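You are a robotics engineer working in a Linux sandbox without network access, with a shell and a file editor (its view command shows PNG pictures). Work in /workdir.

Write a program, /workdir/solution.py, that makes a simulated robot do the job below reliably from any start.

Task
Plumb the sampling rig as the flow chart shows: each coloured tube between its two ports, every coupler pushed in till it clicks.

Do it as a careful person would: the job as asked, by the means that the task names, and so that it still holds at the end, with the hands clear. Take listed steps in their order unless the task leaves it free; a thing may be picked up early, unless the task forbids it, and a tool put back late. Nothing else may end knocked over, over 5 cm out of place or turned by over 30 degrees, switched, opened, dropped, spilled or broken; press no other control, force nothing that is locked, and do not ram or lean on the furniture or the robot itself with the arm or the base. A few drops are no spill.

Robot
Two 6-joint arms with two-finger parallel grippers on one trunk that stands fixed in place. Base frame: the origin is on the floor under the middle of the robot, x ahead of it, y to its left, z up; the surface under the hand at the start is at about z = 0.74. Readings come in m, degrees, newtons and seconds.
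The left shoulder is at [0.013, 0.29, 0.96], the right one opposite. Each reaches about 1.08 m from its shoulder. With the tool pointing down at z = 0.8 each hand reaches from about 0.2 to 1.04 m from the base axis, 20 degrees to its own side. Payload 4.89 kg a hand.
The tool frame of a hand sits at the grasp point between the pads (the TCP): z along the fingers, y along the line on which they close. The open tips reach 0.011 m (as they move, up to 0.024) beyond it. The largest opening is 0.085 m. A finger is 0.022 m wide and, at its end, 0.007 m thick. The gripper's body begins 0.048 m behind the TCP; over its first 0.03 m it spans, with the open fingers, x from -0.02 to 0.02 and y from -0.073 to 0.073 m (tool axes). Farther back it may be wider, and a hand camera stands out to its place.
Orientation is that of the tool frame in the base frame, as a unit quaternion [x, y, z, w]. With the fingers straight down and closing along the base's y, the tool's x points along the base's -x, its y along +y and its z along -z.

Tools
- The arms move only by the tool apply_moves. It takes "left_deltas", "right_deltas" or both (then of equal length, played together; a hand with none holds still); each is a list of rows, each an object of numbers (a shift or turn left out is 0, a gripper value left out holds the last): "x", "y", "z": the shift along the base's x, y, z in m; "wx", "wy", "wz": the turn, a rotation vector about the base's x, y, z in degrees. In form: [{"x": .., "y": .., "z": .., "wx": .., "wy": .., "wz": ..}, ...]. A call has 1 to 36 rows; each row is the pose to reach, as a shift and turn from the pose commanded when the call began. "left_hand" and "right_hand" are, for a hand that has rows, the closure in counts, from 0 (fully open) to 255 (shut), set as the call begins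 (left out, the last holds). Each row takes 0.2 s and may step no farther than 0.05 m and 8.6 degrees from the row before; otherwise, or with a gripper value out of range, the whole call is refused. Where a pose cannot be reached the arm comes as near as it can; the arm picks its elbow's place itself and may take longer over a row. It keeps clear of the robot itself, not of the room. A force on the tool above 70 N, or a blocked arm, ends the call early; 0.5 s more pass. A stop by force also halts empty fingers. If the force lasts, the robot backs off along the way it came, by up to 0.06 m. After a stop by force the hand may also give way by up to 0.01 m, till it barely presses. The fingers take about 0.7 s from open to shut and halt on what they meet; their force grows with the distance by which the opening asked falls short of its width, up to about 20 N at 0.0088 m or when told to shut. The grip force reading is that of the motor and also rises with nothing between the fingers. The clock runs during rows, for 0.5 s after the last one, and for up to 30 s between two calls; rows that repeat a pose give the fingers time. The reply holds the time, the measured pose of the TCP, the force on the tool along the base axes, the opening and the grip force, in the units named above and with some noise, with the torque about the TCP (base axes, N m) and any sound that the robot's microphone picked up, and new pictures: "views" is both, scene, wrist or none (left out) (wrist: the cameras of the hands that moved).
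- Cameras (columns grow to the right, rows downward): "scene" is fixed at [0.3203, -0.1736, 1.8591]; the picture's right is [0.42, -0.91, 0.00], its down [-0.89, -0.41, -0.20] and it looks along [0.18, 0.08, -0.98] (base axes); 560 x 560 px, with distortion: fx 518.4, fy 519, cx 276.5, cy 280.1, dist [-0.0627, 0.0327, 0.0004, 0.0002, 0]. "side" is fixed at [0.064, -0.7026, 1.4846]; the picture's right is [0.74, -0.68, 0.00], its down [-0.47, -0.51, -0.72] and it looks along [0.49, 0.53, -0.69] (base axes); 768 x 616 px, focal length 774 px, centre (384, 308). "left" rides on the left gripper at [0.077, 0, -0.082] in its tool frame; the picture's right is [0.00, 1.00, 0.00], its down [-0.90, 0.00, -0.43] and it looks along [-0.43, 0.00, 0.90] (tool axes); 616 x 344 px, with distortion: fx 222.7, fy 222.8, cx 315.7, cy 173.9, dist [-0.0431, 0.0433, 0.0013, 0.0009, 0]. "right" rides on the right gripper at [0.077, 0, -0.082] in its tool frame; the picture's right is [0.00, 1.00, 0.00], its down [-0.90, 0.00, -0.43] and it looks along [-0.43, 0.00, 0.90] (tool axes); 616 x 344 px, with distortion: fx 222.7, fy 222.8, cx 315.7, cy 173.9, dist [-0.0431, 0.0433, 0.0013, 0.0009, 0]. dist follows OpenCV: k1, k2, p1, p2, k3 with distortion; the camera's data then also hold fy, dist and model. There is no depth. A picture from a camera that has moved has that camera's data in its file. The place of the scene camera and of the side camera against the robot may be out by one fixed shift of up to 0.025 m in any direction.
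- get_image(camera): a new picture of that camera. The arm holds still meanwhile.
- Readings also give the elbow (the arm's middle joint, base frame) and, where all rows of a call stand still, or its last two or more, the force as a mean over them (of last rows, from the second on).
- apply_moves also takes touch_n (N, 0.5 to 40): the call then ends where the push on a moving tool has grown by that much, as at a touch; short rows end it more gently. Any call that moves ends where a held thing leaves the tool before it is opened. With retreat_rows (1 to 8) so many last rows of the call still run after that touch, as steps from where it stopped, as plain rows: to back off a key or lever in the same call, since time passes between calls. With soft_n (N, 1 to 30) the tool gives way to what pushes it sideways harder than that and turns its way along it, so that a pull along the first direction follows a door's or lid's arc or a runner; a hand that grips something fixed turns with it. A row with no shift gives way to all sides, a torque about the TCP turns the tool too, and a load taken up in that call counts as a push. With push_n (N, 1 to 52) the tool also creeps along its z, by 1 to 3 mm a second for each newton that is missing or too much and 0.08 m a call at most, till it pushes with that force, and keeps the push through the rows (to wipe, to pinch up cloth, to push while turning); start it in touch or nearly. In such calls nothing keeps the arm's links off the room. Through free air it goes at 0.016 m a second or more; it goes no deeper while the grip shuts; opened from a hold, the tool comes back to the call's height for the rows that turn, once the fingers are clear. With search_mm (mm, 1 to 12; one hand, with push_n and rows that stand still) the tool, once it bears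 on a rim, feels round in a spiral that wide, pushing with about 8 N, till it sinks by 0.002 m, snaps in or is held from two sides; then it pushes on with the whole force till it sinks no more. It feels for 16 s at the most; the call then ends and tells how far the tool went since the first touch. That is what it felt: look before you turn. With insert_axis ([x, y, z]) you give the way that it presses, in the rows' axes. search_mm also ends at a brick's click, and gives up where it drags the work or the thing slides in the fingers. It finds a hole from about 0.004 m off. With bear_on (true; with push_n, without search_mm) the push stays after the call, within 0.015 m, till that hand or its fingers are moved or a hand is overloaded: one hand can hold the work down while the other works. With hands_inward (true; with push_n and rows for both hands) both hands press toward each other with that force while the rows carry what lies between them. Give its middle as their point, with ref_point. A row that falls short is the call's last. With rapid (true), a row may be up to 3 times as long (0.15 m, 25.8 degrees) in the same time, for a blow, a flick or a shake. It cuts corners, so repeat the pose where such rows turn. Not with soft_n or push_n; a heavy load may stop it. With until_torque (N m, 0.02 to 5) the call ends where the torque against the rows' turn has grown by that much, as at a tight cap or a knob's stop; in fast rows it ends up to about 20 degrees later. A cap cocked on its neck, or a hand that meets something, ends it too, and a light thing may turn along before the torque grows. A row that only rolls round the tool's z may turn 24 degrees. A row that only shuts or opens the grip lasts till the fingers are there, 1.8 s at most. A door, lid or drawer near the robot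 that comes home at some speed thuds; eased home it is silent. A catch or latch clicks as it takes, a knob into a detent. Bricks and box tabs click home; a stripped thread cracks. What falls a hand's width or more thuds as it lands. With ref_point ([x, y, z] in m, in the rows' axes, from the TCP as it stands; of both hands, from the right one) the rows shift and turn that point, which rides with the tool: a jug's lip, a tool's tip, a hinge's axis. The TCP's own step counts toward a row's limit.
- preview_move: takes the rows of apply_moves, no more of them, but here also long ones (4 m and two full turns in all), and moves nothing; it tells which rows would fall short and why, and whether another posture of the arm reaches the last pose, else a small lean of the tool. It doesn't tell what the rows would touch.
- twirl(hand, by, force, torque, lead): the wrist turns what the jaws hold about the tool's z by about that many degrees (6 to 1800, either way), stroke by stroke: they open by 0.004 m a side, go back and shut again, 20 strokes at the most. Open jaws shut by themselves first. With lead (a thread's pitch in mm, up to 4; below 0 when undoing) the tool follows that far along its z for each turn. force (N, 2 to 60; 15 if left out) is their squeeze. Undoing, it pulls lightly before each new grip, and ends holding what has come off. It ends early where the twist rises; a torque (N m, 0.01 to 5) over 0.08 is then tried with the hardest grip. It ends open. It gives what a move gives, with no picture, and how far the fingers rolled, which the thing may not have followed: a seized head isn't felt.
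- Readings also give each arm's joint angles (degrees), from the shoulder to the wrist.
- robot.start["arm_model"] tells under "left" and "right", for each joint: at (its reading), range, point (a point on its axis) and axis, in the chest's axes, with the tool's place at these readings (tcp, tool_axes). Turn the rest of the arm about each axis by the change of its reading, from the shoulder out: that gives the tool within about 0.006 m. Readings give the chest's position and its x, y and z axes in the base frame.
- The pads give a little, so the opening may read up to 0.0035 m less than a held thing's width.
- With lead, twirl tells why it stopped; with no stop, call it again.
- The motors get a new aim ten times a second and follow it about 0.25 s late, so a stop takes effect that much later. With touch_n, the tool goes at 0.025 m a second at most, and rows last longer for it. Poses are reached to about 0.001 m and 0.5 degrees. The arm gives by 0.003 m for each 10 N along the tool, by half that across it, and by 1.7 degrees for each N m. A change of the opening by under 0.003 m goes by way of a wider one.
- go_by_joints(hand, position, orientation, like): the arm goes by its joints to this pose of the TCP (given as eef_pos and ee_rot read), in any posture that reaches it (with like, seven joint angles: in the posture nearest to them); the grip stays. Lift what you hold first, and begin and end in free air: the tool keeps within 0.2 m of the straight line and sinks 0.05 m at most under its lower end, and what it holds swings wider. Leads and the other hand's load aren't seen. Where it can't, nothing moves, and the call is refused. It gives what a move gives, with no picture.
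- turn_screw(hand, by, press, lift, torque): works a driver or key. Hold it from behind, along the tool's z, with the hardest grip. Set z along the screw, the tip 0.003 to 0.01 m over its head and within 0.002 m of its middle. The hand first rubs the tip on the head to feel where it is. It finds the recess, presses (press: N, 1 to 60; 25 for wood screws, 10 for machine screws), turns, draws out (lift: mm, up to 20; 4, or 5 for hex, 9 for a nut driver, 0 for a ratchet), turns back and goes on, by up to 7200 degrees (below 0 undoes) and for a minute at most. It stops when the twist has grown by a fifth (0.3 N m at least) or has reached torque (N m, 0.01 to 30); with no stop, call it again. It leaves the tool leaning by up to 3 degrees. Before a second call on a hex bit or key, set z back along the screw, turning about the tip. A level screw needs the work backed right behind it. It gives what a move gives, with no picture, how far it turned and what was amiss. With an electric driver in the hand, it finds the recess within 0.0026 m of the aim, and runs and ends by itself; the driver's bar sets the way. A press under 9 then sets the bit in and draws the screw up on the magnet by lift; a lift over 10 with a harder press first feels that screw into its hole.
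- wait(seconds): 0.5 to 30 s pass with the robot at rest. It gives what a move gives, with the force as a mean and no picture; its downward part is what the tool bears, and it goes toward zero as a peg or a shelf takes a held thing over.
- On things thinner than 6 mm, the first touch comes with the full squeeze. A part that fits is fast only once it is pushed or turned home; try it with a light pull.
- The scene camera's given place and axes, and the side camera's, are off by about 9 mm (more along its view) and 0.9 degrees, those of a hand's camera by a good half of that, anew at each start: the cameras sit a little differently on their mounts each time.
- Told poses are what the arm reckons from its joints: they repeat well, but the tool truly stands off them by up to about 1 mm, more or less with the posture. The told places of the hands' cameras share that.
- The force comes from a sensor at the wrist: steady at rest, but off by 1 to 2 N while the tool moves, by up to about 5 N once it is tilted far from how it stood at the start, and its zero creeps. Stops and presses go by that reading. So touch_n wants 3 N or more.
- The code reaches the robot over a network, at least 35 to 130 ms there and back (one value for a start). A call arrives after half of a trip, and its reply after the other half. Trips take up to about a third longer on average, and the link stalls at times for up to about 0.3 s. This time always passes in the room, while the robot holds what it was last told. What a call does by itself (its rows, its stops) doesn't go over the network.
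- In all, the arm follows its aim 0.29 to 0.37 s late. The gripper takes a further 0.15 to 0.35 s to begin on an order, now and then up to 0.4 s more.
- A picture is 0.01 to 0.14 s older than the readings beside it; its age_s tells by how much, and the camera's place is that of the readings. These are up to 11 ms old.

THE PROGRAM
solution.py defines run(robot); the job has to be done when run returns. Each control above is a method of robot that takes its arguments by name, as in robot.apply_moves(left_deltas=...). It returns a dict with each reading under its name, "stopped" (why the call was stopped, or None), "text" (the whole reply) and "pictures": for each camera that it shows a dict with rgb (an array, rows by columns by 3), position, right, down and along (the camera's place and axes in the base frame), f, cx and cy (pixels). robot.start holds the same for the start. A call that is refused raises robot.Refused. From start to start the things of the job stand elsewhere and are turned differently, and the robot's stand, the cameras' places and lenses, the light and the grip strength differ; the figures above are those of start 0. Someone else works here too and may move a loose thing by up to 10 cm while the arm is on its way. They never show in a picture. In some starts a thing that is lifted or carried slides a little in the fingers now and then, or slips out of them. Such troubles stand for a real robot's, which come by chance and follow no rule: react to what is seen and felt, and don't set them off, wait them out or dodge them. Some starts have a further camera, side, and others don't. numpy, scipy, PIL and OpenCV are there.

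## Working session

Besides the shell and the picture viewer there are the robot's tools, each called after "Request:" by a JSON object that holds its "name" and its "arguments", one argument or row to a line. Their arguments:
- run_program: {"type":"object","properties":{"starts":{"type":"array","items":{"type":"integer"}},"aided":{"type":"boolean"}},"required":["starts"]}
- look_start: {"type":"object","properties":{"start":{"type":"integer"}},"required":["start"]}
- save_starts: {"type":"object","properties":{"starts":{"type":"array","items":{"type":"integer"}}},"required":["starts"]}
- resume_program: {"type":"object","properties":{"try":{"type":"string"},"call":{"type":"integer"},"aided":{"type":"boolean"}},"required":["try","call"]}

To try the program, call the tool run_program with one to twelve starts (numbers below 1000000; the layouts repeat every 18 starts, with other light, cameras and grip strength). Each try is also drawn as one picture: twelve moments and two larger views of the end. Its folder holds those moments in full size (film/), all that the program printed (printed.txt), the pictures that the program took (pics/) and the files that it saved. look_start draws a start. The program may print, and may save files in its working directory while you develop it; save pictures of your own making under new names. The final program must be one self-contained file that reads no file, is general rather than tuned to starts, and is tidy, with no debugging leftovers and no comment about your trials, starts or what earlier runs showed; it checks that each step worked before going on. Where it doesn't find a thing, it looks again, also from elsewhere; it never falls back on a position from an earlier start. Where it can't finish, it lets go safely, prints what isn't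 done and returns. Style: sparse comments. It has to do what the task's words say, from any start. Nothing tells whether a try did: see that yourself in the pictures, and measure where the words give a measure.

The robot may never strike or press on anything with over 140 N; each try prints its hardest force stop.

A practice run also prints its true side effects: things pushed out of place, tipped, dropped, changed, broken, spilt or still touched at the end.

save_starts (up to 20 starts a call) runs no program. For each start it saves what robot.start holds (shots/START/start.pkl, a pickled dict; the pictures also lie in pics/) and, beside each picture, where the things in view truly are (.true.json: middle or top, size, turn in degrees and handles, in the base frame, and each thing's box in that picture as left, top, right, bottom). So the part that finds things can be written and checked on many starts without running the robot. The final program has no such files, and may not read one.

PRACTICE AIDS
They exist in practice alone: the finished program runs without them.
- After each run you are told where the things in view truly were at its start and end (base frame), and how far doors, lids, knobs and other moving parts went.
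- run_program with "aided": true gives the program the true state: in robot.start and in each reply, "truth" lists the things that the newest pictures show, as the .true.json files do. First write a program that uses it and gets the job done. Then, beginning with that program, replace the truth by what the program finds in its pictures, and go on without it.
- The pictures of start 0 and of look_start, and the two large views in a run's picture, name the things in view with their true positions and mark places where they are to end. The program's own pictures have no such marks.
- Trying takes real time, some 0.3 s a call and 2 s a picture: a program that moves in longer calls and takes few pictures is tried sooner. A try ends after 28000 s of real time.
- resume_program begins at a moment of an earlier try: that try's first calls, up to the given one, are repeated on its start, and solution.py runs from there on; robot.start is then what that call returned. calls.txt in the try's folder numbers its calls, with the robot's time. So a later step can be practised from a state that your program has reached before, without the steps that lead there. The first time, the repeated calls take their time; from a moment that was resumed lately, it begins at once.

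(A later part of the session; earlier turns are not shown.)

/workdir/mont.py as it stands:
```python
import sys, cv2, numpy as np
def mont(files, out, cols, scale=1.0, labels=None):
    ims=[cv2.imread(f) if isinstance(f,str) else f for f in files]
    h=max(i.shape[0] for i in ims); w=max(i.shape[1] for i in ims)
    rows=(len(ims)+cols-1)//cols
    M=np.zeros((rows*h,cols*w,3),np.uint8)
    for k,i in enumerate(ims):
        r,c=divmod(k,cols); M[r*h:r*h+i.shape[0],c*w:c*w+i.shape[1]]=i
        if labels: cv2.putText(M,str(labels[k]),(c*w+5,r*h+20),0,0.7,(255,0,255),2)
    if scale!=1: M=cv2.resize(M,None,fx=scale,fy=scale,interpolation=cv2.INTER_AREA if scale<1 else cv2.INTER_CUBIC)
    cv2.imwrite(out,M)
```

```bash
cd /workdir && cat src/p4.py
```

```text
TILT, CARRY_Z, GRIP_BACK = 15.0, 0.068, 0.002
DETOURS = ((0.3, 0.5, 0), (0.5, 0.5, 0.06), (0.5, 0.5, 0.12), (1, 1, 0.08))
UNITS = ((0.262, 0.032, 0.106), (0.14, 0.064, 0.086), (0, 0.064, 0.096), (-0.14, 0.064, 0.086), (-0.262, 0.032, 0.106))
RIG = np.vstack([corners((0,), np.linspace(y - half, y + half, 11), (0.03, 0.06, top)) for y, half, top in UNITS]
                + [corners((-0.003,), np.linspace(-0.31, 0.31, 50), (0.002,)),
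                   corners(np.linspace(0, 0.07, 6), (-0.31, 0.31), (0.002,)),
                   corners(np.linspace(0, 0.07, 6), (-0.294, 0.294), (0.06, 0.106)),
                   corners((0.03, 0.045, 0.06), (-0.277, -0.262, -0.247, -0.14, 0.247, 0.262, 0.277), (0.124,))])

Move = namedtuple("Move", "cost tube node grip grasp way port")


def clearance(poses, points, radii, grip=NARROW):
    """Least gap between these balls and the hand as it comes down its fingers' line to each pose."""
    poses = np.atleast_2d(poses)
    x, y, z = np.moveaxis((points - poses[:, None, :3]) @ attitude(*poses[:, 3:].T), -1, 0)
    top = z + radii + 0.003
    width = OPENINGS[grip] / 2 + np.interp(top, (0, 0.006, 0.035, 0.0425, 0.09), (0.007, 0.013, 0.013, 0.032, 0.054))
    depth = np.interp(top, (0.035, 0.055, 0.095, 0.1), (0.011, 0.02, 0.02, 0.038))
    fingers = np.maximum.reduce([abs(y) - width, abs(x) - depth, -0.0035 - z])
    camera = np.maximum.reduce([abs(y) - 0.03, abs(x + 0.021) - 0.077, 0.1 - z])
    return (np.minimum(fingers, camera) - radii).min(-1)


def obstacles(tubes):
    return (np.vstack([RIG] + [tube.beads for tube in tubes]),
            np.concatenate([np.full(len(RIG), 0.003)] + [BEAD_RADII for _ in tubes]))


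def grasp_at(point, yaw, tilt):
    """The pose that pinches this point with the fingers' corners just off the bench."""
    lowest = 0.0008 + 0.0035 * np.cos(np.radians(tilt)) + 0.011 * abs(np.sin(np.radians(tilt)))
    return pose_at((*point[:2], max(point[2], lowest)), yaw, tilt)


def coupler_grasp(end):
    return grasp_at(place(end, -GRIP_BACK * X), end[3], TILT + end[4])


def in_port(end, port):
    return (abs(end - seated_pose(port)) < (0.012, 0.005, 0.005, 15, 20)).all()


def ramp(value, start, full, most=1.0):
    return np.clip((value - start) / (full - start), 0, most)


def drag(tube, node, paths, let_go=False, rubbing=1.0):
    """How the tube comes to lie when a node is led along each path of (x, y, turn).

    The tube is a springy rod that rubs on the bench. Gives its nodes, its links' bearings and its worst new kink.
    """
    i, j = np.ogrid[:len(ARC), :len(LINKS)]
    lever = (1.0 * (j < i) - (j < node)) * LINKS
    reach = np.c_[np.ones((len(ARC), 2)), lever]
    bend = np.diff(np.eye(2 + len(LINKS))[2:], axis=0)
    springs = np.r_[1e4, 100, np.full(13, 50), 100, 1e4]
    friction = rubbing * np.where(np.isin(i[:, 0], COUPLER_NODES), 52, 4)
    for end in {0, 1} - set(tube.loose):
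        friction[abs(i[:, 0] - COUPLER_NODES[end]) < 2] = 1e5
    start, held = np.r_[tube.nodes[node, :2], np.radians(tube.angles)], [0, 1, 2 + node]
    state, nodes = np.tile(start, (len(paths), 1)), tube.nodes[:, :2]
    rest = first_rest = 0.7 * bend @ start

    def shape():
        along = np.stack([np.cos(state[:, 2:]), np.sin(state[:, 2:])], -1)
        ways = np.hstack([np.tile(np.eye(2), (len(state), 1, 1)), along @ [[0, 1], [-1, 0]]])
        return state[:, None, :2] + lever @ along, ways

    for step in range(paths.shape[1] + 2 * let_go):
        stiffness = bend.T * springs @ bend
        if step < paths.shape[1]:
            state[:, held] = start[held] + paths[:, step] * (1, 1, np.pi / 180)
            stiffness[held, held] = 1e14
        for _ in range(6):
            now, ways = shape()
            weight = friction / (np.linalg.norm(now - nodes, axis=-1) + 2e-4)
            wall = 1e6 * ((now[..., 0] > -0.006) & (abs(now[..., 1]) < 0.31) & (friction < 1e5))
            pull = weight[..., None] * (now - nodes) + wall[..., None] * (now + 0.005) * (1, 0)
            slope = ((reach.T @ pull) * ways).sum(-1) + (state @ bend.T - rest) * springs @ bend
            curvature = (reach.T * (weight + wall)[:, None]) @ reach * (ways @ np.swapaxes(ways, 1, 2)) + stiffness
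            state -= np.linalg.solve(curvature, slope[..., None])[..., 0].clip(-0.3, 0.3)
        nodes, rest = shape()[0], np.clip(rest, state @ bend.T - 0.3, state @ bend.T + 0.3)
    kink = np.degrees(abs(rest - first_rest).max(1))
    return np.dstack([nodes, np.full(nodes.shape[:2], 0.005)]), np.degrees(state[:, 2:]), kink


def finished_loop(colour):
    left, right = (PORTS[port] for port in CHART[colour])
    across = np.cos(np.linspace(0, np.pi, 60))
    out = (1 - across ** 2) ** 0.4
    line = np.c_[TAIL - HALF_BODY - 0.1 * out, (left + right + (left - right) * across) / 2, PORT_Z - 0.02 * out ** 2]
    return Tube(colour, [seated_pose(port) for port in CHART[colour]], line, CHART[colour])


def intrusion(beads, colour):
    """How much of a tube lies where the finished loop of this colour hangs; 1 for about a hand's width."""
    left, right = (PORTS[port] for port in CHART[colour])
    depth = np.minimum.reduce([left - beads[..., 1], beads[..., 1] - right, beads[..., 0] + 0.13])
    return np.sqrt(ramp(depth, -0.02, 0.01).sum(-1) / 20)


def contact(beads, other):
    gaps = cKDTree(other.beads[:, :2]).query(beads[..., :2], distance_upper_bound=0.03)[0]
    return ramp(gaps.min(-1), 0.025, 0.008)


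def blocking(beads, other):
    """How much a tube keeps the hand from the loose couplers of the other."""
    return sum(ramp(clearance(coupler_grasp(other.ends[end]), beads, BEAD_RADII), 0.012, 0) for end in other.loose)


class Planner:
    """Chooses what to do next: plug a coupler in, or first shift a tube that is in the way or hard to get at."""

    def __init__(self, rig_distance):
        self.nearest = max(-0.245, 0.3 - rig_distance)
        self.tubes, self.bad_spots = [], []
        self.shifted, self.failures = Counter(), Counter()

    def others(self, tube):
        return [other for other in self.tubes if other is not tube]

    def tried_at(self, points):
        return sum(1.0 * (np.linalg.norm(points[..., :2] - spot[:2], axis=-1) < 0.015) for spot in self.bad_spots)

    def straying(self, nodes):
        """How near each lie comes to the bench's edges, or to the hidden side of the rig."""
        x, y = nodes[..., 0], abs(nodes[..., 1])
        return (ramp(x.min(1), -0.25, -0.285, 9) ** 2 + ramp(x.max(1), 0, 0.04, 9) ** 2
                + ramp(y.max(1), 0.53, 0.57, 9) ** 2 + ramp(x.min(1), self.nearest, self.nearest - 0.1))

    def awkwardness(self, nodes, angles, end, others):
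        """For each lie, how hard this end is to take and plug in; under 1 will do."""
        poses = np.tile(pose_at(RADIUS * Z, 0, TILT), (len(nodes), 1))
        poses[:, :2], poses[:, 3] = nodes[:, COUPLER_NODES[end], :2], end_yaws(angles)[:, end]
        return (ramp(clearance(poses, *obstacles(others)), 0.02, 0, 2) + ramp(abs(poses[:, 3]), 135, 170, 3)
                + 0.5 * self.tried_at(poses))

    def room(self, tube, node, grasps, grip, others):
        far = abs(BEAD_ARC - ARC[node]) > 0.09
        return np.minimum(clearance(grasps, *obstacles(others), grip),
                          clearance(grasps, tube.beads[far], BEAD_RADII[far], grip))

    def routes(self, tube):
        """Ways to carry each loose coupler to its port, with how the tube would then lie."""
        for end in tube.loose:
            node, port, grasp = COUPLER_NODES[end], tube.ports[end], coupler_grasp(tube.ends[end])
            if in_port(tube.ends[end], port):
                yield Move(-1, tube, node, NARROW, coupler_grasp(seated_pose(port)) - 0.003 * INWARD, [], port), None
            elif tube.seen[node] and self.tried_at(grasp) < 2:
                lifted = backed(grasp, max(CARRY_Z - grasp[2], 0.02) / np.cos(np.radians(grasp[4])))
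                out = np.r_[min(lifted[0], -0.06), lifted[1:]]
                over = pose_at((-0.06, PORTS[port], CARRY_Z), 0, TILT)
                for moved, turned, detour in DETOURS[:1 if len(tube.loose) == 1 else None]:
                    via = out + np.repeat((moved, turned), 3) * (over - out)
                    via[0] = min(via[0], max(via[0] - detour, self.nearest + 0.03))
                    path = between([grasp, out, via, over, over + 0.045 * INWARD], 6) - grasp
                    lie = drag(tube, node, path[None, :, [0, 1, 3]]) if len(tube.loose) == 2 else None
                    cost = 2 * detour + 0.3 * self.tried_at(grasp) + abs(grasp[4] - TILT) / 20
                    yield Move(cost, tube, node, NARROW, grasp, [lifted, out, via, over], port), lie

    def plugs(self, routes, others):
        """The routes that are open with these other tubes about, best first."""
        moves = []
        for move, lie in routes:
            room = self.room(move.tube, move.node, move.grasp, NARROW, others)[0]
            cost = move.cost + 0.3 * ramp(room, 0.01, 0)
            if lie:
                cost += self.awkwardness(*lie[:2], 1 - COUPLER_NODES.index(move.node), others)[0]
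                cost += 0.3 * self.straying(lie[0])[0] + lie[2][0] / 30
            if room > 0 or not move.way:
                moves.append(move._replace(cost=cost))
        return sorted(moves, key=lambda move: move.cost)

    def holds(self, tube):
        """Places to take the tube for shifting it, as (cost, node, grip, grasp, skew)."""
        first, last = (1 if 0 in tube.loose else 10), (17 if 1 in tube.loose else 8)
        for node, flip in itertools.product((1, 3, 4, 6, 8, 10, 12, 14, 15, 17), (0, 180)):
            if not (first <= node <= last and tube.seen[node] and tube.nodes[node, 0] > -0.31):
                continue
            bare = node not in COUPLER_NODES
            grip, yaw = WIDE if bare else NARROW, tube.angles[node - 1:node + 1].mean() + flip
            skews, tilts = corners((0, -25, 25, -40, 40) if bare else (0,), (0, 15, 30, 38)).T
            grasps = np.array([grasp_at(tube.nodes[node], wrap(yaw + s), t) for s, t in zip(skews, tilts)])
            room = self.room(tube, node, grasps, grip, self.others(tube))
            costs = 0.5 * bare + abs(skews) / 100 + tilts / 150 + 0.3 * ramp(room, 0.01, 0) + self.tried_at(grasps)
            costs[(room < 0) | (abs(grasps[:, 3]) > 165)] = np.inf
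            best = costs.argmin()
            if costs[best] < np.inf:
                yield costs[best], node, grip, grasps[best], skews[best]

    def judge(self, tube, nodes, angles, next_up, stuck):
        """For each lie of the tube, how much it hinders the one that is next up, and how untidy it is otherwise."""
        beads, others = BEADS @ nodes, self.others(tube)
        ends = np.array([self.awkwardness(nodes, angles, end, others) for end in tube.loose])
        untidy = self.straying(nodes) + 0.3 * ends.sum(0) + ends.min(0)
        for other in others:
            untidy += 0.4 * contact(beads, other) + 0.3 * blocking(beads, other)
            untidy += intrusion(beads, other.colour) * (0.15 if other.loose else 0.5)
        if tube is next_up:
            return ends.min(0) + ramp(self.straying(nodes), 0, 1), untidy
        if stuck:
            return blocking(beads, next_up), untidy
        return intrusion(beads, next_up.colour) + contact(beads, next_up), untidy

    def shifts(self, tube, next_up, stuck):
        """Moves that slide this tube to where it hinders less."""
        hinders, untidy = (value[0] for value in self.judge(tube, tube.nodes[None], tube.angles[None], next_up, stuck))
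        if hinders < 0.9 or self.shifted[tube.colour, next_up.colour] >= (5 if stuck else 2):
            return []
        far, heading, turn = corners((0.035, 0.07, 0.11, 0.16), np.radians(range(0, 360, 30)), (-40, -20, 0, 20, 40)).T
        changes = np.zeros((len(far), 6))
        changes[:, 0], changes[:, 1], changes[:, 3] = far * np.cos(heading), far * np.sin(heading), turn
        fixed = obstacles([other for other in self.others(tube) if len(other.loose) < 2])
        moves = []
        for cost, node, grip, grasp, skew in sorted(self.holds(tube), key=lambda hold: hold[0])[:12]:
            goals, lifted = grasp + changes, backed(grasp, 0.018)
            free = clearance(goals, *obstacles(self.others(tube)), grip) > 0.003
            free &= (goals[:, 0] > self.nearest) & (goals[:, 0] < -0.05) & (abs(goals[:, 3]) < 160)
            for share in (0.2, 0.4, 0.6, 0.8):
                free &= clearance(lifted + share * changes, *fixed) > 0
            if len(tube.loose) == 1:
                tail = (16, 2)[tube.loose[0]]
                free &= np.linalg.norm(goals[:, :3] - tube.nodes[tail], axis=1) < 0.94 * abs(ARC[node] - ARC[tail])
            if not free.any():
                continue
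            paths = between([0 * changes[free], changes[free]], 8)[..., [0, 1, 3]] + (0, 0, skew)
            lies = [drag(tube, node, paths, let_go=True, rubbing=rubbing) for rubbing in (1.0, 0.3)]
            hindering, mess = np.mean([self.judge(tube, *lie[:2], next_up, stuck) for lie in lies], axis=0)
            costs = 2 * (hindering - hinders) + mess - min(untidy, 1) + lies[0][2] / 10
            costs += cost + 1.5 * far[free] + abs(turn[free]) / 300 + 1.5 * len(tube.under)
            costs[(hindering > hinders - 0.3) | (mess > untidy + 3) | (costs > (9 if stuck else 0))] = np.inf
            moves += [Move(costs[i], tube, node, grip, grasp, [lifted, lifted + changes[free][i], goals[free][i]], None)
                      for i in costs.argsort()[:3] if costs[i] < np.inf]
        return moves

    def best_order(self, routes):
        """The order of the unfinished tubes in which they get least in each other's way."""

        @functools.lru_cache(maxsize=None)
        def trouble(tube, before):
            others = [finished_loop(other.colour) if other in before else other for other in self.others(tube)]
            plugs = self.plugs(routes[tube], others)
            return (min(plugs[0].cost, 2) if plugs else 2.5) + sum(
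                1.5 * (other in tube.under) + intrusion(other.beads, tube.colour) for other in others if other.loose)

        def total(order):
            urgency = 20 * (len(order[0].loose) == 1) + 5 * (order[0].nodes[:, 0].min() < -0.32)
            urgency -= 15 * (self.failures[order[0].colour] // 3)
            return sum(0.8 ** i * trouble(tube, frozenset(order[:i])) for i, tube in enumerate(order)) - urgency

        return min(itertools.permutations(routes), key=total) if routes else ()

    def moves(self, tubes):
        """Worthwhile moves, the best first."""
        self.tubes = tubes
        routes = {tube: list(self.routes(tube)) for tube in tubes if tube.loose}
        for tube in self.best_order(routes):
            plugs = self.plugs(routes[tube], self.others(tube))
            for stuck in (False, True) if plugs else (True,):
                shifts = [move for other in routes if stuck or other is not tube
                          for move in self.shifts(other, tube, stuck)]
                yield from sorted(shifts, key=lambda move: move.cost)[:12] + ([] if stuck else plugs)

    def resting_place(self, move):
        """A clear place near the carrying way at which to put a coupler down."""
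        spots = between(move.way or [move.grasp] * 2, 5)
        spots[:, :3] = spots[:, :3].clip((-0.2, -0.48, RADIUS), (-0.09, 0.48, RADIUS))
        spots[:, 4] = TILT
        return spots[np.minimum(clearance(spots, *obstacles(self.others(move.tube))), 0.015).argmax()]
```

```bash
cd /workdir && cat src/p5.py dev/wrap.py
```

```text
SURVEY = ((-0.065, 0.19, 0.23, -19), (-0.18, 0.26, 0.24, 0), (-0.05, 0.46, 0.25, -19))
SECOND_LOOK = ((-0.17, 0.44, 0.2, 0), (-0.04, 0.33, 0.18, -6), (-0.13, 0.17, 0.18, 4))


class Job:
    def __init__(self, hands):
        self.hands, self.seated = hands, set()
        self.planner = Planner(hands.arms[0].origin[0])

    def survey(self, thorough):
        views = []
        for poses in (SURVEY, SECOND_LOOK):
            for x, y, z, tilt in poses:
                views += self.hands.look_from(lambda side: pose_at((x, side * y, z), 0, tilt), grip=NARROW)
            tubes = find_tubes(views, self.seated)
            if len(tubes) == len(CHART) and not thorough:
                break
            print("  second look", FITS)  #DBG
        return tubes

    def choose(self, tubes):
        """The best move that a hand can reach, and that hand."""
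        for move in self.planner.moves(tubes):
            middle = self.hands.arms[0].to_base(np.mean([move.grasp, *move.way[-1:]], axis=0))[0]
            for arm, idle in sorted(itertools.permutations(self.hands.arms), key=lambda pair: -pair[0].side * middle[1]):
                way = [backed(move.grasp, 0.17), move.grasp, *move.way]
                if move.port:
                    way.append(pose_at(port_point(move.port), 0, TILT))
                if self.hands.can_reach({arm: way + [backed(way[-1], 0.15)], idle: [idle.parked]}):
                    return move, arm, idle
        return None

    def look_again(self, arm, move):
        """The grasp as corrected from close by, or None if the tube is no longer there."""
        view, colour = self.hands.look(arm), move.tube.colour
        if move.node in COUPLER_NODES:
            before = move.tube.ends[COUPLER_NODES.index(move.node)]
            now, error = fit_coupler([view], colour, before, spread=SAME_LEVEL)
            print("  close", ((now - before) * [1e3, 1e3, 1e3, 1, 1]).round(1), round(error, 3))  #DBG
            if error > 0.08 or np.linalg.norm(now[:3] - before[:3]) > 0.007 or abs(now[3] - before[3]) > 15:
                return None
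            return move.grasp + np.r_[(now - before)[:4], 0, 0]
        offsets = np.linspace(-0.009, 0.009, 19)[:, None] * attitude(move.tube.angles[move.node])[:, 1]
        shown = view.sample(view.colour[colour], move.tube.nodes[move.node] + offsets)
        if shown.max() < 0.5:
            return None
        return move.grasp + np.r_[np.average(offsets, axis=0, weights=shown), 0, 0, 0]

    def pick(self, arm, grasp, bare):
        hands = self.hands
        arm.resync()
        hands.go(arm, grasp - 0.002 * bare * UP, step=0.005, touch_n=5)
        print("  down", ((arm.pose - grasp) * [1e3, 1e3, 1e3, 1, 1, 1]).round(1), arm.force.round(1), end="")  #DBG
        if arm.pose[2] > grasp[2] + 0.003:
            return False
        if bare:
            arm.resync()
            hands.go(arm, arm.aim + 0.0015 * UP)
        hands.go(arm, grip=SHUT, rest=2)
        print(" shut", arm.opening, arm.force.round(1))  #DBG
        return 0.001 < arm.opening < 0.008 if bare else 0.0125 < arm.opening < 0.016

    def held(self, arm, colour):
        """Pose of the coupler between the fingers, and the share of mismatch."""
        view, pose = self.hands.look(arm), arm.pose
        usual = np.r_[place(pose - TILT * LEAN, GRIP_BACK * X), pose[3], pose[4] - TILT]
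        coupler, error = fit_coupler([view], colour, usual, spread=(0.003, 0.003, 0.002, 2, 8))
        print("  held", ((coupler[:3] - usual[:3]) @ attitude(pose[3]) * 1e3).round(1), (coupler - usual)[3:].round(1), round(error, 3))  #DBG
        return coupler, error

    def holds_against(self, arm, pull):
        """Whether the coupler stays put as the hand is drawn back by this much."""
        self.hands.go(arm, arm.pose, rest=1)
        seat = arm.pose
        kept = self.hands.go(arm, seat - pull * INWARD, step=0.001, rest=2)
        print("  pull", ((arm.pose - seat)[0] * 1e3).round(1), arm.force.round(1))  #DBG
        return kept and seat[0] - arm.pose[0] < 0.001 and self.hands.go(arm, seat)

    def push_home(self, arm):
        hands = self.hands
        for further in (0.008, 0.003, 0.002):
            if hands.clicked or not hands.go(arm, np.r_[arm.aim[0] + further, arm.pose[1:]], step=0.001, rest=2):
                break
            print("  home", (arm.pose[0] * 1e3).round(1), arm.force.round(1), hands.clicked)  #DBG
        return self.holds_against(arm, 0.002 if hands.clicked else 0.006)

    def plug(self, arm, colour, port):
        hands = self.hands
        at_rim = pose_at(port_point(port) - (TIP + GRIP_BACK) * X, 0, TILT)
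        for _ in range(2):
            if not hands.go(arm, at_rim - 0.02 * INWARD, step=0.015, rest=2):
                return False
            arm.resync()
            self.held(arm, colour)
            hands.clicked = False
            if hands.go(arm, at_rim - 0.006 * INWARD, step=0.005, touch_n=7):
                hands.go(arm, at_rim + 0.024 * INWARD, step=0.0015, touch_n=7)
            print("  push", ((arm.pose - at_rim) * [1e3, 1e3, 1e3, 1, 1, 1]).round(1), arm.force.round(1))  #DBG
            if arm.pose[0] - at_rim[0] < 0.006:
                hands.go(arm, rest=2, push_n=16, search_mm=5, insert_axis=attitude(arm.heading)[:, 0].tolist())
                print("  SEARCH", ((arm.pose - at_rim) * [1e3, 1e3, 1e3, 1, 1, 1]).round(1), arm.force.round(1))  #DBG
            if self.push_home(arm):
                return True
            hands.go(arm, arm.pose - 0.025 * INWARD, step=0.003)
        return False

    def set_down(self, arm, move):
        way = move.way[::-1] or [arm.aim - 0.03 * INWARD]
        if self.hands.go(arm, *way, step=0.02, turn=7):
            self.hands.go(arm, backed(arm.aim, RADIUS - arm.aim[2]), step=0.005, touch_n=4)

    def let_go(self, arm, grip):
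        self.hands.go(arm, grip=grip, rest=1)
        self.hands.go(arm, backed(arm.aim, 0.03), step=0.015)
        self.hands.go(arm, backed(arm.aim, max(0.0, 0.19 - arm.aim[2])))

    def perform(self, move, arm, idle):
        hands, colour = self.hands, move.tube.colour
        hands.move({arm: [backed(move.grasp, 0.17)], idle: [idle.parked]}, grip=move.grip)
        grasp = self.look_again(arm, move) if hands.go(arm, backed(move.grasp, 0.04), step=0.03, rest=1) else None
        done = grasp is not None and self.pick(arm, grasp, move.node not in COUPLER_NODES)
        if done and move.port:  #DBG
            self.held(arm, colour)  #DBG
        done = done and hands.go(arm, *move.way, step=0.02, turn=7)
        hands.clicked = False
        if done and move.port:
            done = (not move.way and self.push_home(arm)) or self.plug(arm, colour, move.port)
            if not done and arm.opening > 0.005:
                self.set_down(arm, move)
        self.let_go(arm, move.grip)
        return done

    def work(self):
        stuck = 0
        for _ in range(24):
            tubes = self.survey(thorough=stuck > 0)
            choice = self.choose(tubes)
            _note(self, tubes, choice)  #DBG
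            stuck = 0 if choice else stuck + 1
            if len(self.seated) == len(PORTS) or stuck > 1:
                return
            if choice:
                move = choice[0]
                if not self.perform(*choice):
                    self.planner.failures[move.tube.colour] += 1
                    self.planner.bad_spots.append(move.grasp)
                    print("  FAILED")  #DBG
                elif move.port:
                    self.seated.add(move.port)
                else:
                    self.planner.shifts[move.tube.colour] += 1


def run(robot):
    hands = Hands(robot)
    if not (find_rig(hands) and measure_rig(hands)):
        print("Not done: the rig and its ports were not found, so no tube is plugged in.")
        return
    job = Job(hands)
    job.work()
    left_open = [f"{colour} tube to {port}" for colour, ports in CHART.items() for port in ports if port not in job.seated]
    print("Not done: " + ", ".join(left_open) if left_open else "All four tubes are plugged in.")


import builtins, pickle as _pk, time as _tm
_LOG = []
def print(*a, **k):
    with open('full.txt', 'a') as f: builtins.print(*a, file=f, **k)
_ROUNDS = []
def _note(job, tubes, choice):
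    m = choice[0] if choice else None
    _ROUNDS.append(dict(n=_W.n, seated=set(job.seated), frames=[(a.origin, a.heading, a.mount) for a in job.hands.arms],
        tubes={t.colour: dict(colour=t.colour, seen=t.seen, ends=t.ends, nodes=t.nodes, angles=t.angles, loose=t.loose, under=[u.colour for u in t.under]) for t in tubes},
        move=m and dict(m._asdict(), tube=m.tube.colour, arm=choice[1].name)))
    _pk.dump(_ROUNDS, open('rounds.pkl', 'wb'))
    print('ROUND', len(_ROUNDS), '#%d' % _W.n, m and (choice[1].name, m.tube.colour, m.node, m.port, round(float(m.cost), 2), m.grasp.round(3).tolist()))
_run = run
def run(robot):
    class W:
        def __init__(s): s.start=robot.start; s.Refused=robot.Refused; s.f=open('log.pkl','wb'); _pk.dump(('start',{},robot.start),s.f); s.n=0
        def __getattr__(s,name):
            def f(**kw):
                try: r=getattr(robot,name)(**kw)
                except robot.Refused as e:
                    print('   REFUSED',name,e); raise
                s.n+=1
                _pk.dump((name,kw,r),s.f); s.f.flush()
                ex=[l[:150] for l in r['text'].split('\n') if any(w in l for w in ('short','stopped','heard','went since'))]
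                if ex: print('   #%d t=%s'%(s.n,r.get('clock')),' | '.join(ex))
                return r
            return f
    global _W
    _W=W()
    try: _run(_W)
    finally:
        t=open('full.txt').read()
        builtins.print(t.strip().split('\n')[-1], 'rounds', len(_ROUNDS), 'failed', t.count('FAILED'), 'cpu', round(_tm.process_time()))
```

```bash
cd /workdir && ls runs dev && cat runs/007_start8/full.txt | cut -c1-220 | head -90; cat dev/replay.py dev/t10.py
```

```text
dev:
ba0.py
base0.py
cam.py
cov.py
fit.py
fix0.npy
grip.py
layouts.pkl
meas.py
replay.py
showlog.py
stage1.py
story.py
t1.py
t10.py
t2.py
t3.py
t4.py
t5.py
t6.py
t7.py
t8.py
t9.py
viz.py
wrap.py

runs:
002_start0
003_start0
004_start0
005_start1
005_start10
005_start11
005_start12
005_start13
005_start16
005_start17
005_start2
005_start3
005_start4
005_start7
005_start8
006_start0
006_start4
007_start1
007_start11
007_start12
007_start13
007_start16
007_start3
007_start7
007_start8
cal left 16 0.16 0.56 [ 0.6236 -0.0501  0.7393 -0.1818] [-2.61 -0.91 -0.72 -0.78  2.52 -0.36 -3.39 -0.24 -0.17 -0.05]
cal right 16 0.09 0.45 [ 0.6247 -0.0495  0.7405 -0.0378] [ -1.45  -0.35   0.52  -0.64  -1.74  -0.89 -12.52   0.29  -0.14  -0.56]
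ROUND 1 #31 ('left', 'blue', 1, 'sample OUT', 0.0, [-0.09, 0.359, 0.007, 88.984, 14.998, 0.0])
  close [ 0.5 -0.6  0.   0.   0. ] 0.009
  down [ 0.6  0.1 -0.   0.   0.1 -0. ] [0.3 1.4 0.2] shut 0.014 [0.3 0.8 1. ]
  held [-3.1  0.4  2. ] [-1.3 -0.8] 0.008
  held [ 0.4  0.3 -0.2] [-0.2  2.2] 0.007
   #42 t=47.4 stopped in row 13 (left hand): the force on the tool changed by as much as was asked; the commanded pose now lies on the row's line, as far along as t
  push [ 9.3 -0.1  0.   0.2  0.1 -0.1] [ 0.8  0.7 -0.6]
   #43 t=50.2 heard: snap
  home -15.8 [-9.3  0.7  1.7] True
  pull 0.0 [ 8.1  1.7 -2.3]
ROUND 2 #59 ('left', 'blue', 17, 'sensor IN', 0.0, [-0.112, 0.04, 0.007, -72.143, 15.02, 0.0])
  close [1.9 0.3 0.  0.  0. ] 0.015
  down [-0.9 -0.1  0.2 -0.  -0.1 -0. ] [-0.2 -0.5  0.7] shut 0.0148 [ 0.1 -0.3  0.5]
  held [-3.4  0.6  2.8] [-0.  -0.3] 0.012
  held [ 0.  -0.1 -1.7] [-2.5  3.7] 0.015
   #70 t=89.7 stopped in row 8 (left hand): the force on the tool changed by as much as was asked; the commanded pose now lies on the row's line, as far along as th
  push [ 0.6 -0.4 -0.5  0.3  0.1  0.2] [-1.3  0.9 -0.8]
   #71 t=96.3 the left tool went since the first touch: [0.0147, -0.0007, 0.004] | heard: snap | stopped in row 3 (left hand): it sank and bears again, or is held from two sides; the commanded pose is now the measured on
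  SEARCH [14.7 -0.7  3.5  0.8 -2.6  1.2] [-7.4  1.6  0.7]
  pull 0.0 [ 4.7 -0.1 -2. ]
ROUND 3 #87 ('right', 'red', 1, 'pump OUT', 0.0, [-0.104, -0.118, 0.007, 70.076, 15.036, 0.0])
  close [0.2 0.5 0.  0.3 0. ] 0.007
  down [-0.   0.3  0.6 -0.1 -0.2  0.3] [-0.1 -0.   0.7] shut 0.014 [-0.1 -0.   0.6]
  held [-1.4  0.6  0.1] [0.8 0.7] 0.004
  held [ 1.9  0.5 -1.7] [0.2 7.4] 0.004
   #98 t=134.7 stopped in row 13 (right hand): the force on the tool changed by as much as was asked; the commanded pose now lies on the row's line, as far along as 
  push [ 9.5 -0.2 -0.1 -0.  -0.2 -0.3] [ 2.4  0.5 -0.3]
   #99 t=137.5 heard: snap
  home -15.1 [-10.1  -1.4   1.6] True
  pull -0.0 [ 5.8  0.  -1. ]
ROUND 4 #115 ('right', 'red', 17, 'waste IN', 0.11, [-0.216, -0.327, 0.007, -107.67, 15.004, 0.0])
  close [0.2 0.1 0.  0.3 0. ] 0.007
  down [ 0.9 -0.2  0.8  0.1  0.2 -0.1] [ 0.2 -0.3  0.5] shut 0.014 [0.4 0.  0.5]
  held [-1.   0.3  0.1] [-0.3 -0.5] 0.004
  held [ 1.2  0.4 -1. ] [-0.8  5.8] 0.003
   #126 t=177.1 stopped in row 13 (right hand): the force on the tool changed by as much as was asked; the commanded pose now lies on the row's line, as far along as 
  push [ 9.2  0.  -0.   0.  -0.1 -0.1] [ 1.6  0.8 -0.1]
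   #127 t=180.0 heard: snap
  home -16.1 [-10.2  -1.1   2.1] True
  pull -0.1 [ 7.5 -0.2 -1.9]
ROUND 5 #143 ('right', 'yellow', 17, 'pump IN', 1.0, [-0.253, -0.305, 0.007, -91.58, 15.006, 0.0])
  close [ 0.4 -0.2  0.   0.6  0. ] 0.007
  down [-0.5 -0.1 -0.1 -0.1  0.  -0.1] [0.1 0.3 0.4] shut 0.014 [-0.   0.6  0.3]
  held [-1.   0.5  0.6] [-0.4  0.6] 0.005
  held [ 4.2  0.6 -2. ] [-1.2  6.2] 0.006
   #154 t=219.0 stopped in row 13 (right hand): the force on the tool changed by as much as was asked; the commanded pose now lies on the row's line, as far along as 
  push [ 9.6  0.1 -0.  -0.1 -0.1 -0.4] [ 0.4  0.8 -0.4]
   #155 t=221.8 heard: snap
  home -15.4 [-9.2 -1.1  1.9] True
  pull -0.0 [ 5.2 -0.3 -0.7]
ROUND 6 #171 ('right', 'yellow', 1, 'meter OUT', 0.26, [-0.243, 0.026, 0.007, 116.933, 15.029, 0.0])
  close [-0.6  0.1 -0.  -0.5  0. ] 0.011
  down [ 0.8 -0.2 -0.8  0.2 -0.1 -0.1] [0.5 0.1 0.9] shut 0.014 [-0.1 -0.1  0.6]
  held [-0.5  0.6  0.2] [0.6 0.6] 0.007
  held [ 3.7  0.5 -2.1] [0.6 4.5] 0.005
   #182 t=262.6 stopped in row 8 (right hand): the force on the tool changed by as much as was asked; the commanded pose now lies on the row's line, as far along as t
  push [ 2.5 -0.3  0.1 -0.4 -0.3 -0.1] [-0.5  0.1 -0.9]
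   #183 t=267.3 the right tool went since the first touch: [0.0068, 0.0004, 0.0012] | heard: snap | stopped in row 3 (right hand): it sank and bears again, or is held from two sides; the commanded pose is now the measure
  SEARCH [14.1 -0.1  1.5 -0.4 -2.9 -1.6] [-6.8 -1.3  0.8]
  pull 0.1 [ 2.7  0.1 -0.5]
ROUND 7 #199 ('left', 'green', 1, 'sensor OUT', 0.0, [-0.257, 0.263, 0.007, 88.575, 14.992, 0.0])
  close [ 0.5 -0.6  0.  -0.8  0. ] 0.01
  down [ 0.4 -0.1 -0.1  0.2 -0.   0.5] [-0.1  1.   0.6] shut 0.014 [0.3 1.2 1.1]
  held [-2.4  0.4  1.5] [-0.9 -0.4] 0.007
  held [ 0.6  0.3 -0. ] [-0.5  3.3] 0.007
   #210 t=305.0 stopped in row 13 (left hand): the force on the tool changed by as much as was asked; the commanded pose now lies on the row's line, as far along as t
  push [ 9.4  0.   0.1 -0.1  0.1 -0.2] [ 1.3  0.6 -0.5]
   #211 t=307.8 heard: snap
  home -15.3 [-9.6  0.7  1.5] True
  pull -0.0 [ 6.3 -0.5 -3.9]
ROUND 8 #227 ('right', 'green', 17, 'meter IN', 0.0, [-0.257, 0.001, 0.007, -126.11, 15.055, 0.0])
  close [-0.2 -0.1  0.  -0.5  0. ] 0.016
  down [ 0.2  0.  -0.6 -0.1 -0.   0.4] [0.7 0.2 0.3] shut 0.014 [ 0.8  0.3 -0.1]
  held [-3.7  0.2  3.4] [ 0.5 -0.1] 0.011
  held [1.1 0.4 0.7] [-0.4  4. ] 0.005
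   #238 t=347.2 stopped in row 14 (right hand): the force on the tool changed by as much as was asked; the commanded pose now lies on the row's line, as far along as 
  push [ 9.4 -0.2 -0.6  0.2 -0.3 -0.3] [ 2.2  0.8 -0.9]
   #239 t=350.0 heard: snap
  home -15.2 [-9.3 -1.5  1.4] True
  pull 0.0 [ 4.8 -0.1 -1. ]
ROUND 9 #254 None
All four tubes are plugged in.
import sys; sys.path+=['.','dev']
import pickle, importlib.util, numpy as np, cv2
from mont import mont
def load(run):
    out=[]
    with open(run+'/log.pkl','rb') as f:
        while True:
            try: out.append(pickle.load(f))
            except Exception: return out
def module(path):
    sp=importlib.util.spec_from_file_location('S',path); m=importlib.util.module_from_spec(sp); sp.loader.exec_module(m); return m
def parts(*files):
    import types
    m=types.ModuleType('S'); src=''.join(open(f).read() for f in files); open('/tmp/parts.py','w').write(src); exec(compile(src,'/tmp/parts.py','exec'),m.__dict__); return m
class End(Exception): pass
class Replay:
    class Refused(Exception): pass
    def __init__(s,run): s.L=load(run); s.start=s.L[0][2]; s.i=0
    def __getattr__(s,name):
        def f(**kw):
            s.i+=1
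            if s.i>=len(s.L) or s.L[s.i][0]!=name: raise End(s.i)
            return s.L[s.i][2]
        return f
import glob, types, time
def allparts():
    return parts(*sorted(glob.glob('src/p[1-5].py')))
class Run:
    """views of a logged run"""
    def __init__(s,S,run):
        s.S=S; s.L=load(run); s.R=pickle.load(open(run+'/rounds.pkl','rb'))
        s.arms=[S.Arm(n,s.L[0][2]) for n in ('left','right')]
        for a,(o,h,m) in zip(s.arms,s.R[0]['frames']): a.origin,a.heading,a.mount=o,h,m
        s.o=np.round((s.arms[0].origin-[0.025,0,0.04])/0.05)*0.05+[0.025,0,0.04]
    def view(s,i):
        name=s.L[i][1]['camera']; a=s.arms[name=='right']; j=i
        while 'left_eef_pos' not in s.L[j][2]: j-=1
        a.read(s.L[j][2]); v=s.S.View(a,s.L[i][2]['pictures'][name]); v.pose=a.pose; v.i=i; return v
    def pics(s,a,b): return [i for i in range(a,min(b+1,len(s.L))) if s.L[i][0]=='get_image']
    def survey(s,k):
        i=s.R[k]['n']; out=[]
        while s.L[i][0]=='preview_move': i-=1
        while s.L[i][0]=='get_image' and s.L[i-1][0]=='get_image' and s.L[i-2][2]['left_eef_pos'][2]>0.92:
            out=[i-1,i]+out; i-=3
        return [s.view(i) for i in out]
    def truth(s,i,colour): return np.array([x['centre'] for x in s.L[i][2].get('truth',[]) if x['name']==colour+' tube coupler']).reshape(-1,3)-s.o
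    def tubes(s,k):
        T={}
        for c,d in s.R[k]['tubes'].items():
            t=s.S.Tube.__new__(s.S.Tube); t.seen=np.ones(19,bool); t.__dict__.update(d); t.ports=s.S.CHART[c]; t.beads=s.S.BEADS@t.nodes; T[c]=t
        for t in T.values(): t.under=[T[c] for c in t.under]
        return T
from replay import *
S=allparts(); A=[]
for run in sorted(glob.glob(sys.argv[1])):
    R=Run(S,run); rows=[]
    for i in R.pics(0,9999):
        name=R.L[i][1]['camera']; j=i
        while 'left_eef_pos' not in R.L[j][2]: j-=1
        if R.L[j][2][name+'_opening']>0.02: continue
        v=R.view(i); k=max(k for k in range(len(R.R)) if R.R[k]['n']<i); col=R.R[k]['move']['tube']
        if abs(v.pose[0]+0.049)>0.006 or v.pose[2]<0.03: continue
        level=v.pose-15*S.LEAN; usual=np.r_[S.place(level,0.002*S.X),level[3:]]
        r,p,e=S.fit_held(v,col,usual); seat=[np.nan]*2
        for q in range(i+1,min(i+9,len(R.L))):
            if R.L[q][0]=='get_image': break
            if 'snap' in str(R.L[q][2].get('heard')): v.arm.read(R.L[q][2]); seat=(S.place(v.arm.pose-15*S.LEAN,0.02*S.X)-S.port_point(R.R[k]['move']['port']))[1:]*1e3; break
        rows.append([r*1e3,p,e,r*1e3+27*np.sin(np.radians(p)),*seat,list(S.CHART).index(col)])
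    print(run[5:],' '.join('%s%.1f/%.0f>%.1f'%('bgyr'[r[6]],r[3],r[1],-r[5]) for r in rows)); A+=rows
A=np.array(A); A=A[np.isfinite(A[:,5])]; np.set_printoptions(suppress=True); print('rise pitch err tip seatY seatZ');print(A.mean(0).round(2),A.std(0).round(2),abs(A).max(0).round(2))
for L in (0,7,14,27): d=A[:,0]+L*np.sin(np.radians(A[:,1]))+A[:,5]; print(L,d.mean().round(2),d.std().round(2))
for c in range(4): print(c,np.median(A[A[:,6]==c],axis=0).round(2))
```

```bash
cd /workdir && cat dev/story.py dev/t6.py; timeout 500 python dev/t10.py 'runs/00[67]*' | tail -30
```

```text
from replay import *
import viz
def path_of(S,m):
    g=m['grasp']
    if m['port']:
        w=[g]+m['way'][1:]+[m['way'][-1]+0.045*S.INWARD]; return (S.between(w,6)-g)[None][...,[0,1,3]]
    return (S.between([g,m['way'][-1]],10)-g)[None][...,[0,1,3]]
def predict(S,t,m):
    p=path_of(S,m); skew=(m['grasp'][3]-t.angles[m['node']-1:m['node']+1].mean()+90)%180-90
    return S.drag(t,m['node'],p+(0,0,skew),not m['port'])[0][0]
if __name__=='__main__':
    S=allparts(); ims=[]
    for a in sys.argv[1:]:
        run,_,rng=a.partition(':'); R=Run(S,'runs/'+run)
        ks=range(len(R.R)) if not rng else [k-1 for p in rng.split(',') for k in range(int(p.split('-')[0]),int(p.split('-')[-1])+1)]
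        for k in ks:
            T=R.tubes(k); m=R.R[k]['move']
            im=viz.draw(S,T,'%s r%d %s'%(run[9:],k+1,m and '%s %s n%d %s %.2f'%(m['arm'],m['tube'],m['node'],m['port'],m['cost'])))
            if m and len(m['way']):
                viz.chain(im,[m['grasp']]+list(m['way']),(255,255,255))
                if len(T[m['tube']].loose)==2 or not m['port']: viz.chain(im,predict(S,T[m['tube']],m),(255,0,255))
            ims.append(im)
    mont(ims,'v/a.png',3)
from replay import *
import time,viz,copy,story
S=parts('src/p1.py','src/p2.py','src/p3.py','src/p4.py')
ALL=pickle.load(open('dev/layouts.pkl','rb'))
ims=[]
def remake(t,nodes,seated):
    nodes=nodes.copy(); nodes[:,2]=0.003; nodes[[0,1,2,16,17,18],2]=0.007
    ends=[np.r_[nodes[1],S.bearing(nodes[0]-nodes[1]),0],np.r_[nodes[17],S.bearing(nodes[18]-nodes[17]),0]]
    for i in (0,1):
        if t.ports[i] in seated:
            ends[i]=S.seated_pose(t.ports[i]); a=abs(S.ARC-S.ARC[(2,16)[i]]); nodes[:,2]=np.maximum(nodes[:,2],np.interp(a,[0,.04,.14],[.045,.04,.003]))
    line=nodes[2:-2]
    if t.ports[1] in seated and t.ports[0] not in seated: ends=ends[::-1]; line=line[::-1]
    return S.Tube(t.colour,ends,line,seated)
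for name in sys.argv[1:]:
    o,D=ALL['start'+name]
    T={c:S.Tube(c,e,l,[]) for c,(e,l) in D.items()}; P=S.Planner(o[0]); seated=set()
    for k in range(20):
        t0=time.time(); m=next(P.moves(list(T.values())),None)
        if m is None: break
        lab='%s %s n%d %s c%.2f'%(name,m.tube.colour,m.node,m.port,m.cost); print('%s%d%s(%.1f,%.0fs)'%(m.tube.colour[0],m.node,'' if m.port else '*SHIFT',m.cost,time.time()-t0),end=' ')
        im=viz.draw(S,T,lab); viz.chain(im,[m.grasp]+m.way,(255,255,255))
        if m.port and len(m.tube.loose)==1:
            a,b=(S.PORTS[p] for p in m.tube.ports); u=np.linspace(0,np.pi,60); l=S.resample(np.c_[-0.036-0.1*np.sin(u)**0.8,(a+b)/2+(a-b)/2*np.cos(u),0*u],15); n=np.vstack([l[:2],l,l[-2:]])
        else:
            n=story.predict(S,m.tube,m._asdict()); viz.chain(im,n,(255,0,255)); ims+=[] if m.port else [im]
        if m.port: seated.add(m.port)
        else: pass
        T[m.tube.colour]=remake(m.tube,n,seated)
    print(name,len(seated))
mont(ims,'v/a.png',3)
006_start0 g-0.6/-0>-0.8 g0.1/0>-0.4 y1.2/2>0.2 y1.9/3>nan y1.3/30>nan y-0.6/-0>-0.4 r0.2/-0>0.1 r0.1/0>-0.1 b-0.0/-0>-0.5 b-0.1/0>0.5
006_start4 r0.4/1>-0.3 r0.2/2>-0.6 y0.7/0>-0.9 y0.8/2>-0.1 g-0.1/-0>-0.2 g-1.5/0>-0.9 b-1.1/-1>-0.4 b-0.7/0>-0.2
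007_start1 y1.3/1>0.3 y1.3/1>0.5 g1.5/2>-0.1 g-0.2/2>-0.7 r0.3/1>-0.1 r0.7/0>-0.0 b-0.4/0>-0.1 b1.0/2>0.2
007_start11 g1.2/1>0.3 g1.3/1>0.7 b-0.2/-0>-0.3 b0.3/0>-0.5 r-0.3/0>-0.4 r0.6/0>-0.1 y-0.0/0>-0.4 y0.6/0>0.3
007_start12 y0.6/0>-0.4 y1.6/2>1.0 r-0.3/0>-0.5 r-0.2/0>-0.2 b-5.7/-4>nan b-23.2/-30>nan g0.9/0>1.2 g0.3/0>0.7 b2.8/2>0.4 b0.1/-0>-0.0
007_start13 g0.3/0>0.2 g0.0/0>-0.2 b-0.1/0>-0.1 b0.7/0>0.6 r0.9/-0>-0.1 r0.7/0>0.2
007_start16 b-0.0/0>0.6 b-0.2/1>-0.2 y1.0/0>0.1 y0.5/0>-0.4 r1.6/1>0.2 r0.3/0>-0.5
007_start3 y1.3/4>0.7 y2.0/4>0.5 b0.7/2>-0.3 b-0.1/0>0.1 g0.3/0>-0.2 g-0.4/0>-0.6
007_start7 g1.9/4>0.7 g0.2/1>0.3 r-0.2/0>0.2 r0.5/2>0.1 y1.7/4>0.9 y1.1/0>0.3 b-1.1/0>-0.6 b-0.7/-1>0.1
007_start8 b-0.6/-0>-0.2 b-2.2/0>-2.6 r0.6/4>0.2 r0.6/2>-0.1 y1.2/2>0.1 y0.1/0>-0.5 g-0.2/0>-0.3 g1.0/0>0.4
rise pitch err tip seatY seatZ
[ 0.04  0.7   0.03  0.37 -0.01  0.05  1.46] [0.63 1.12 0.02 0.84 0.35 0.54 1.13] [2.4  4.   0.1  2.78 0.87 2.6  3.  ]
0 0.09 0.53
7 0.18 0.5
14 0.26 0.51
27 0.42 0.61
0 [-0.1   0.    0.02 -0.1  -0.02  0.13  0.  ]
1 [ 0.1   0.5   0.02  0.25 -0.08  0.12  1.  ]
2 [ 0.4   0.75  0.03  1.09  0.07 -0.15  2.  ]
3 [-0.15  0.5   0.05  0.34  0.    0.07  3.  ]
```

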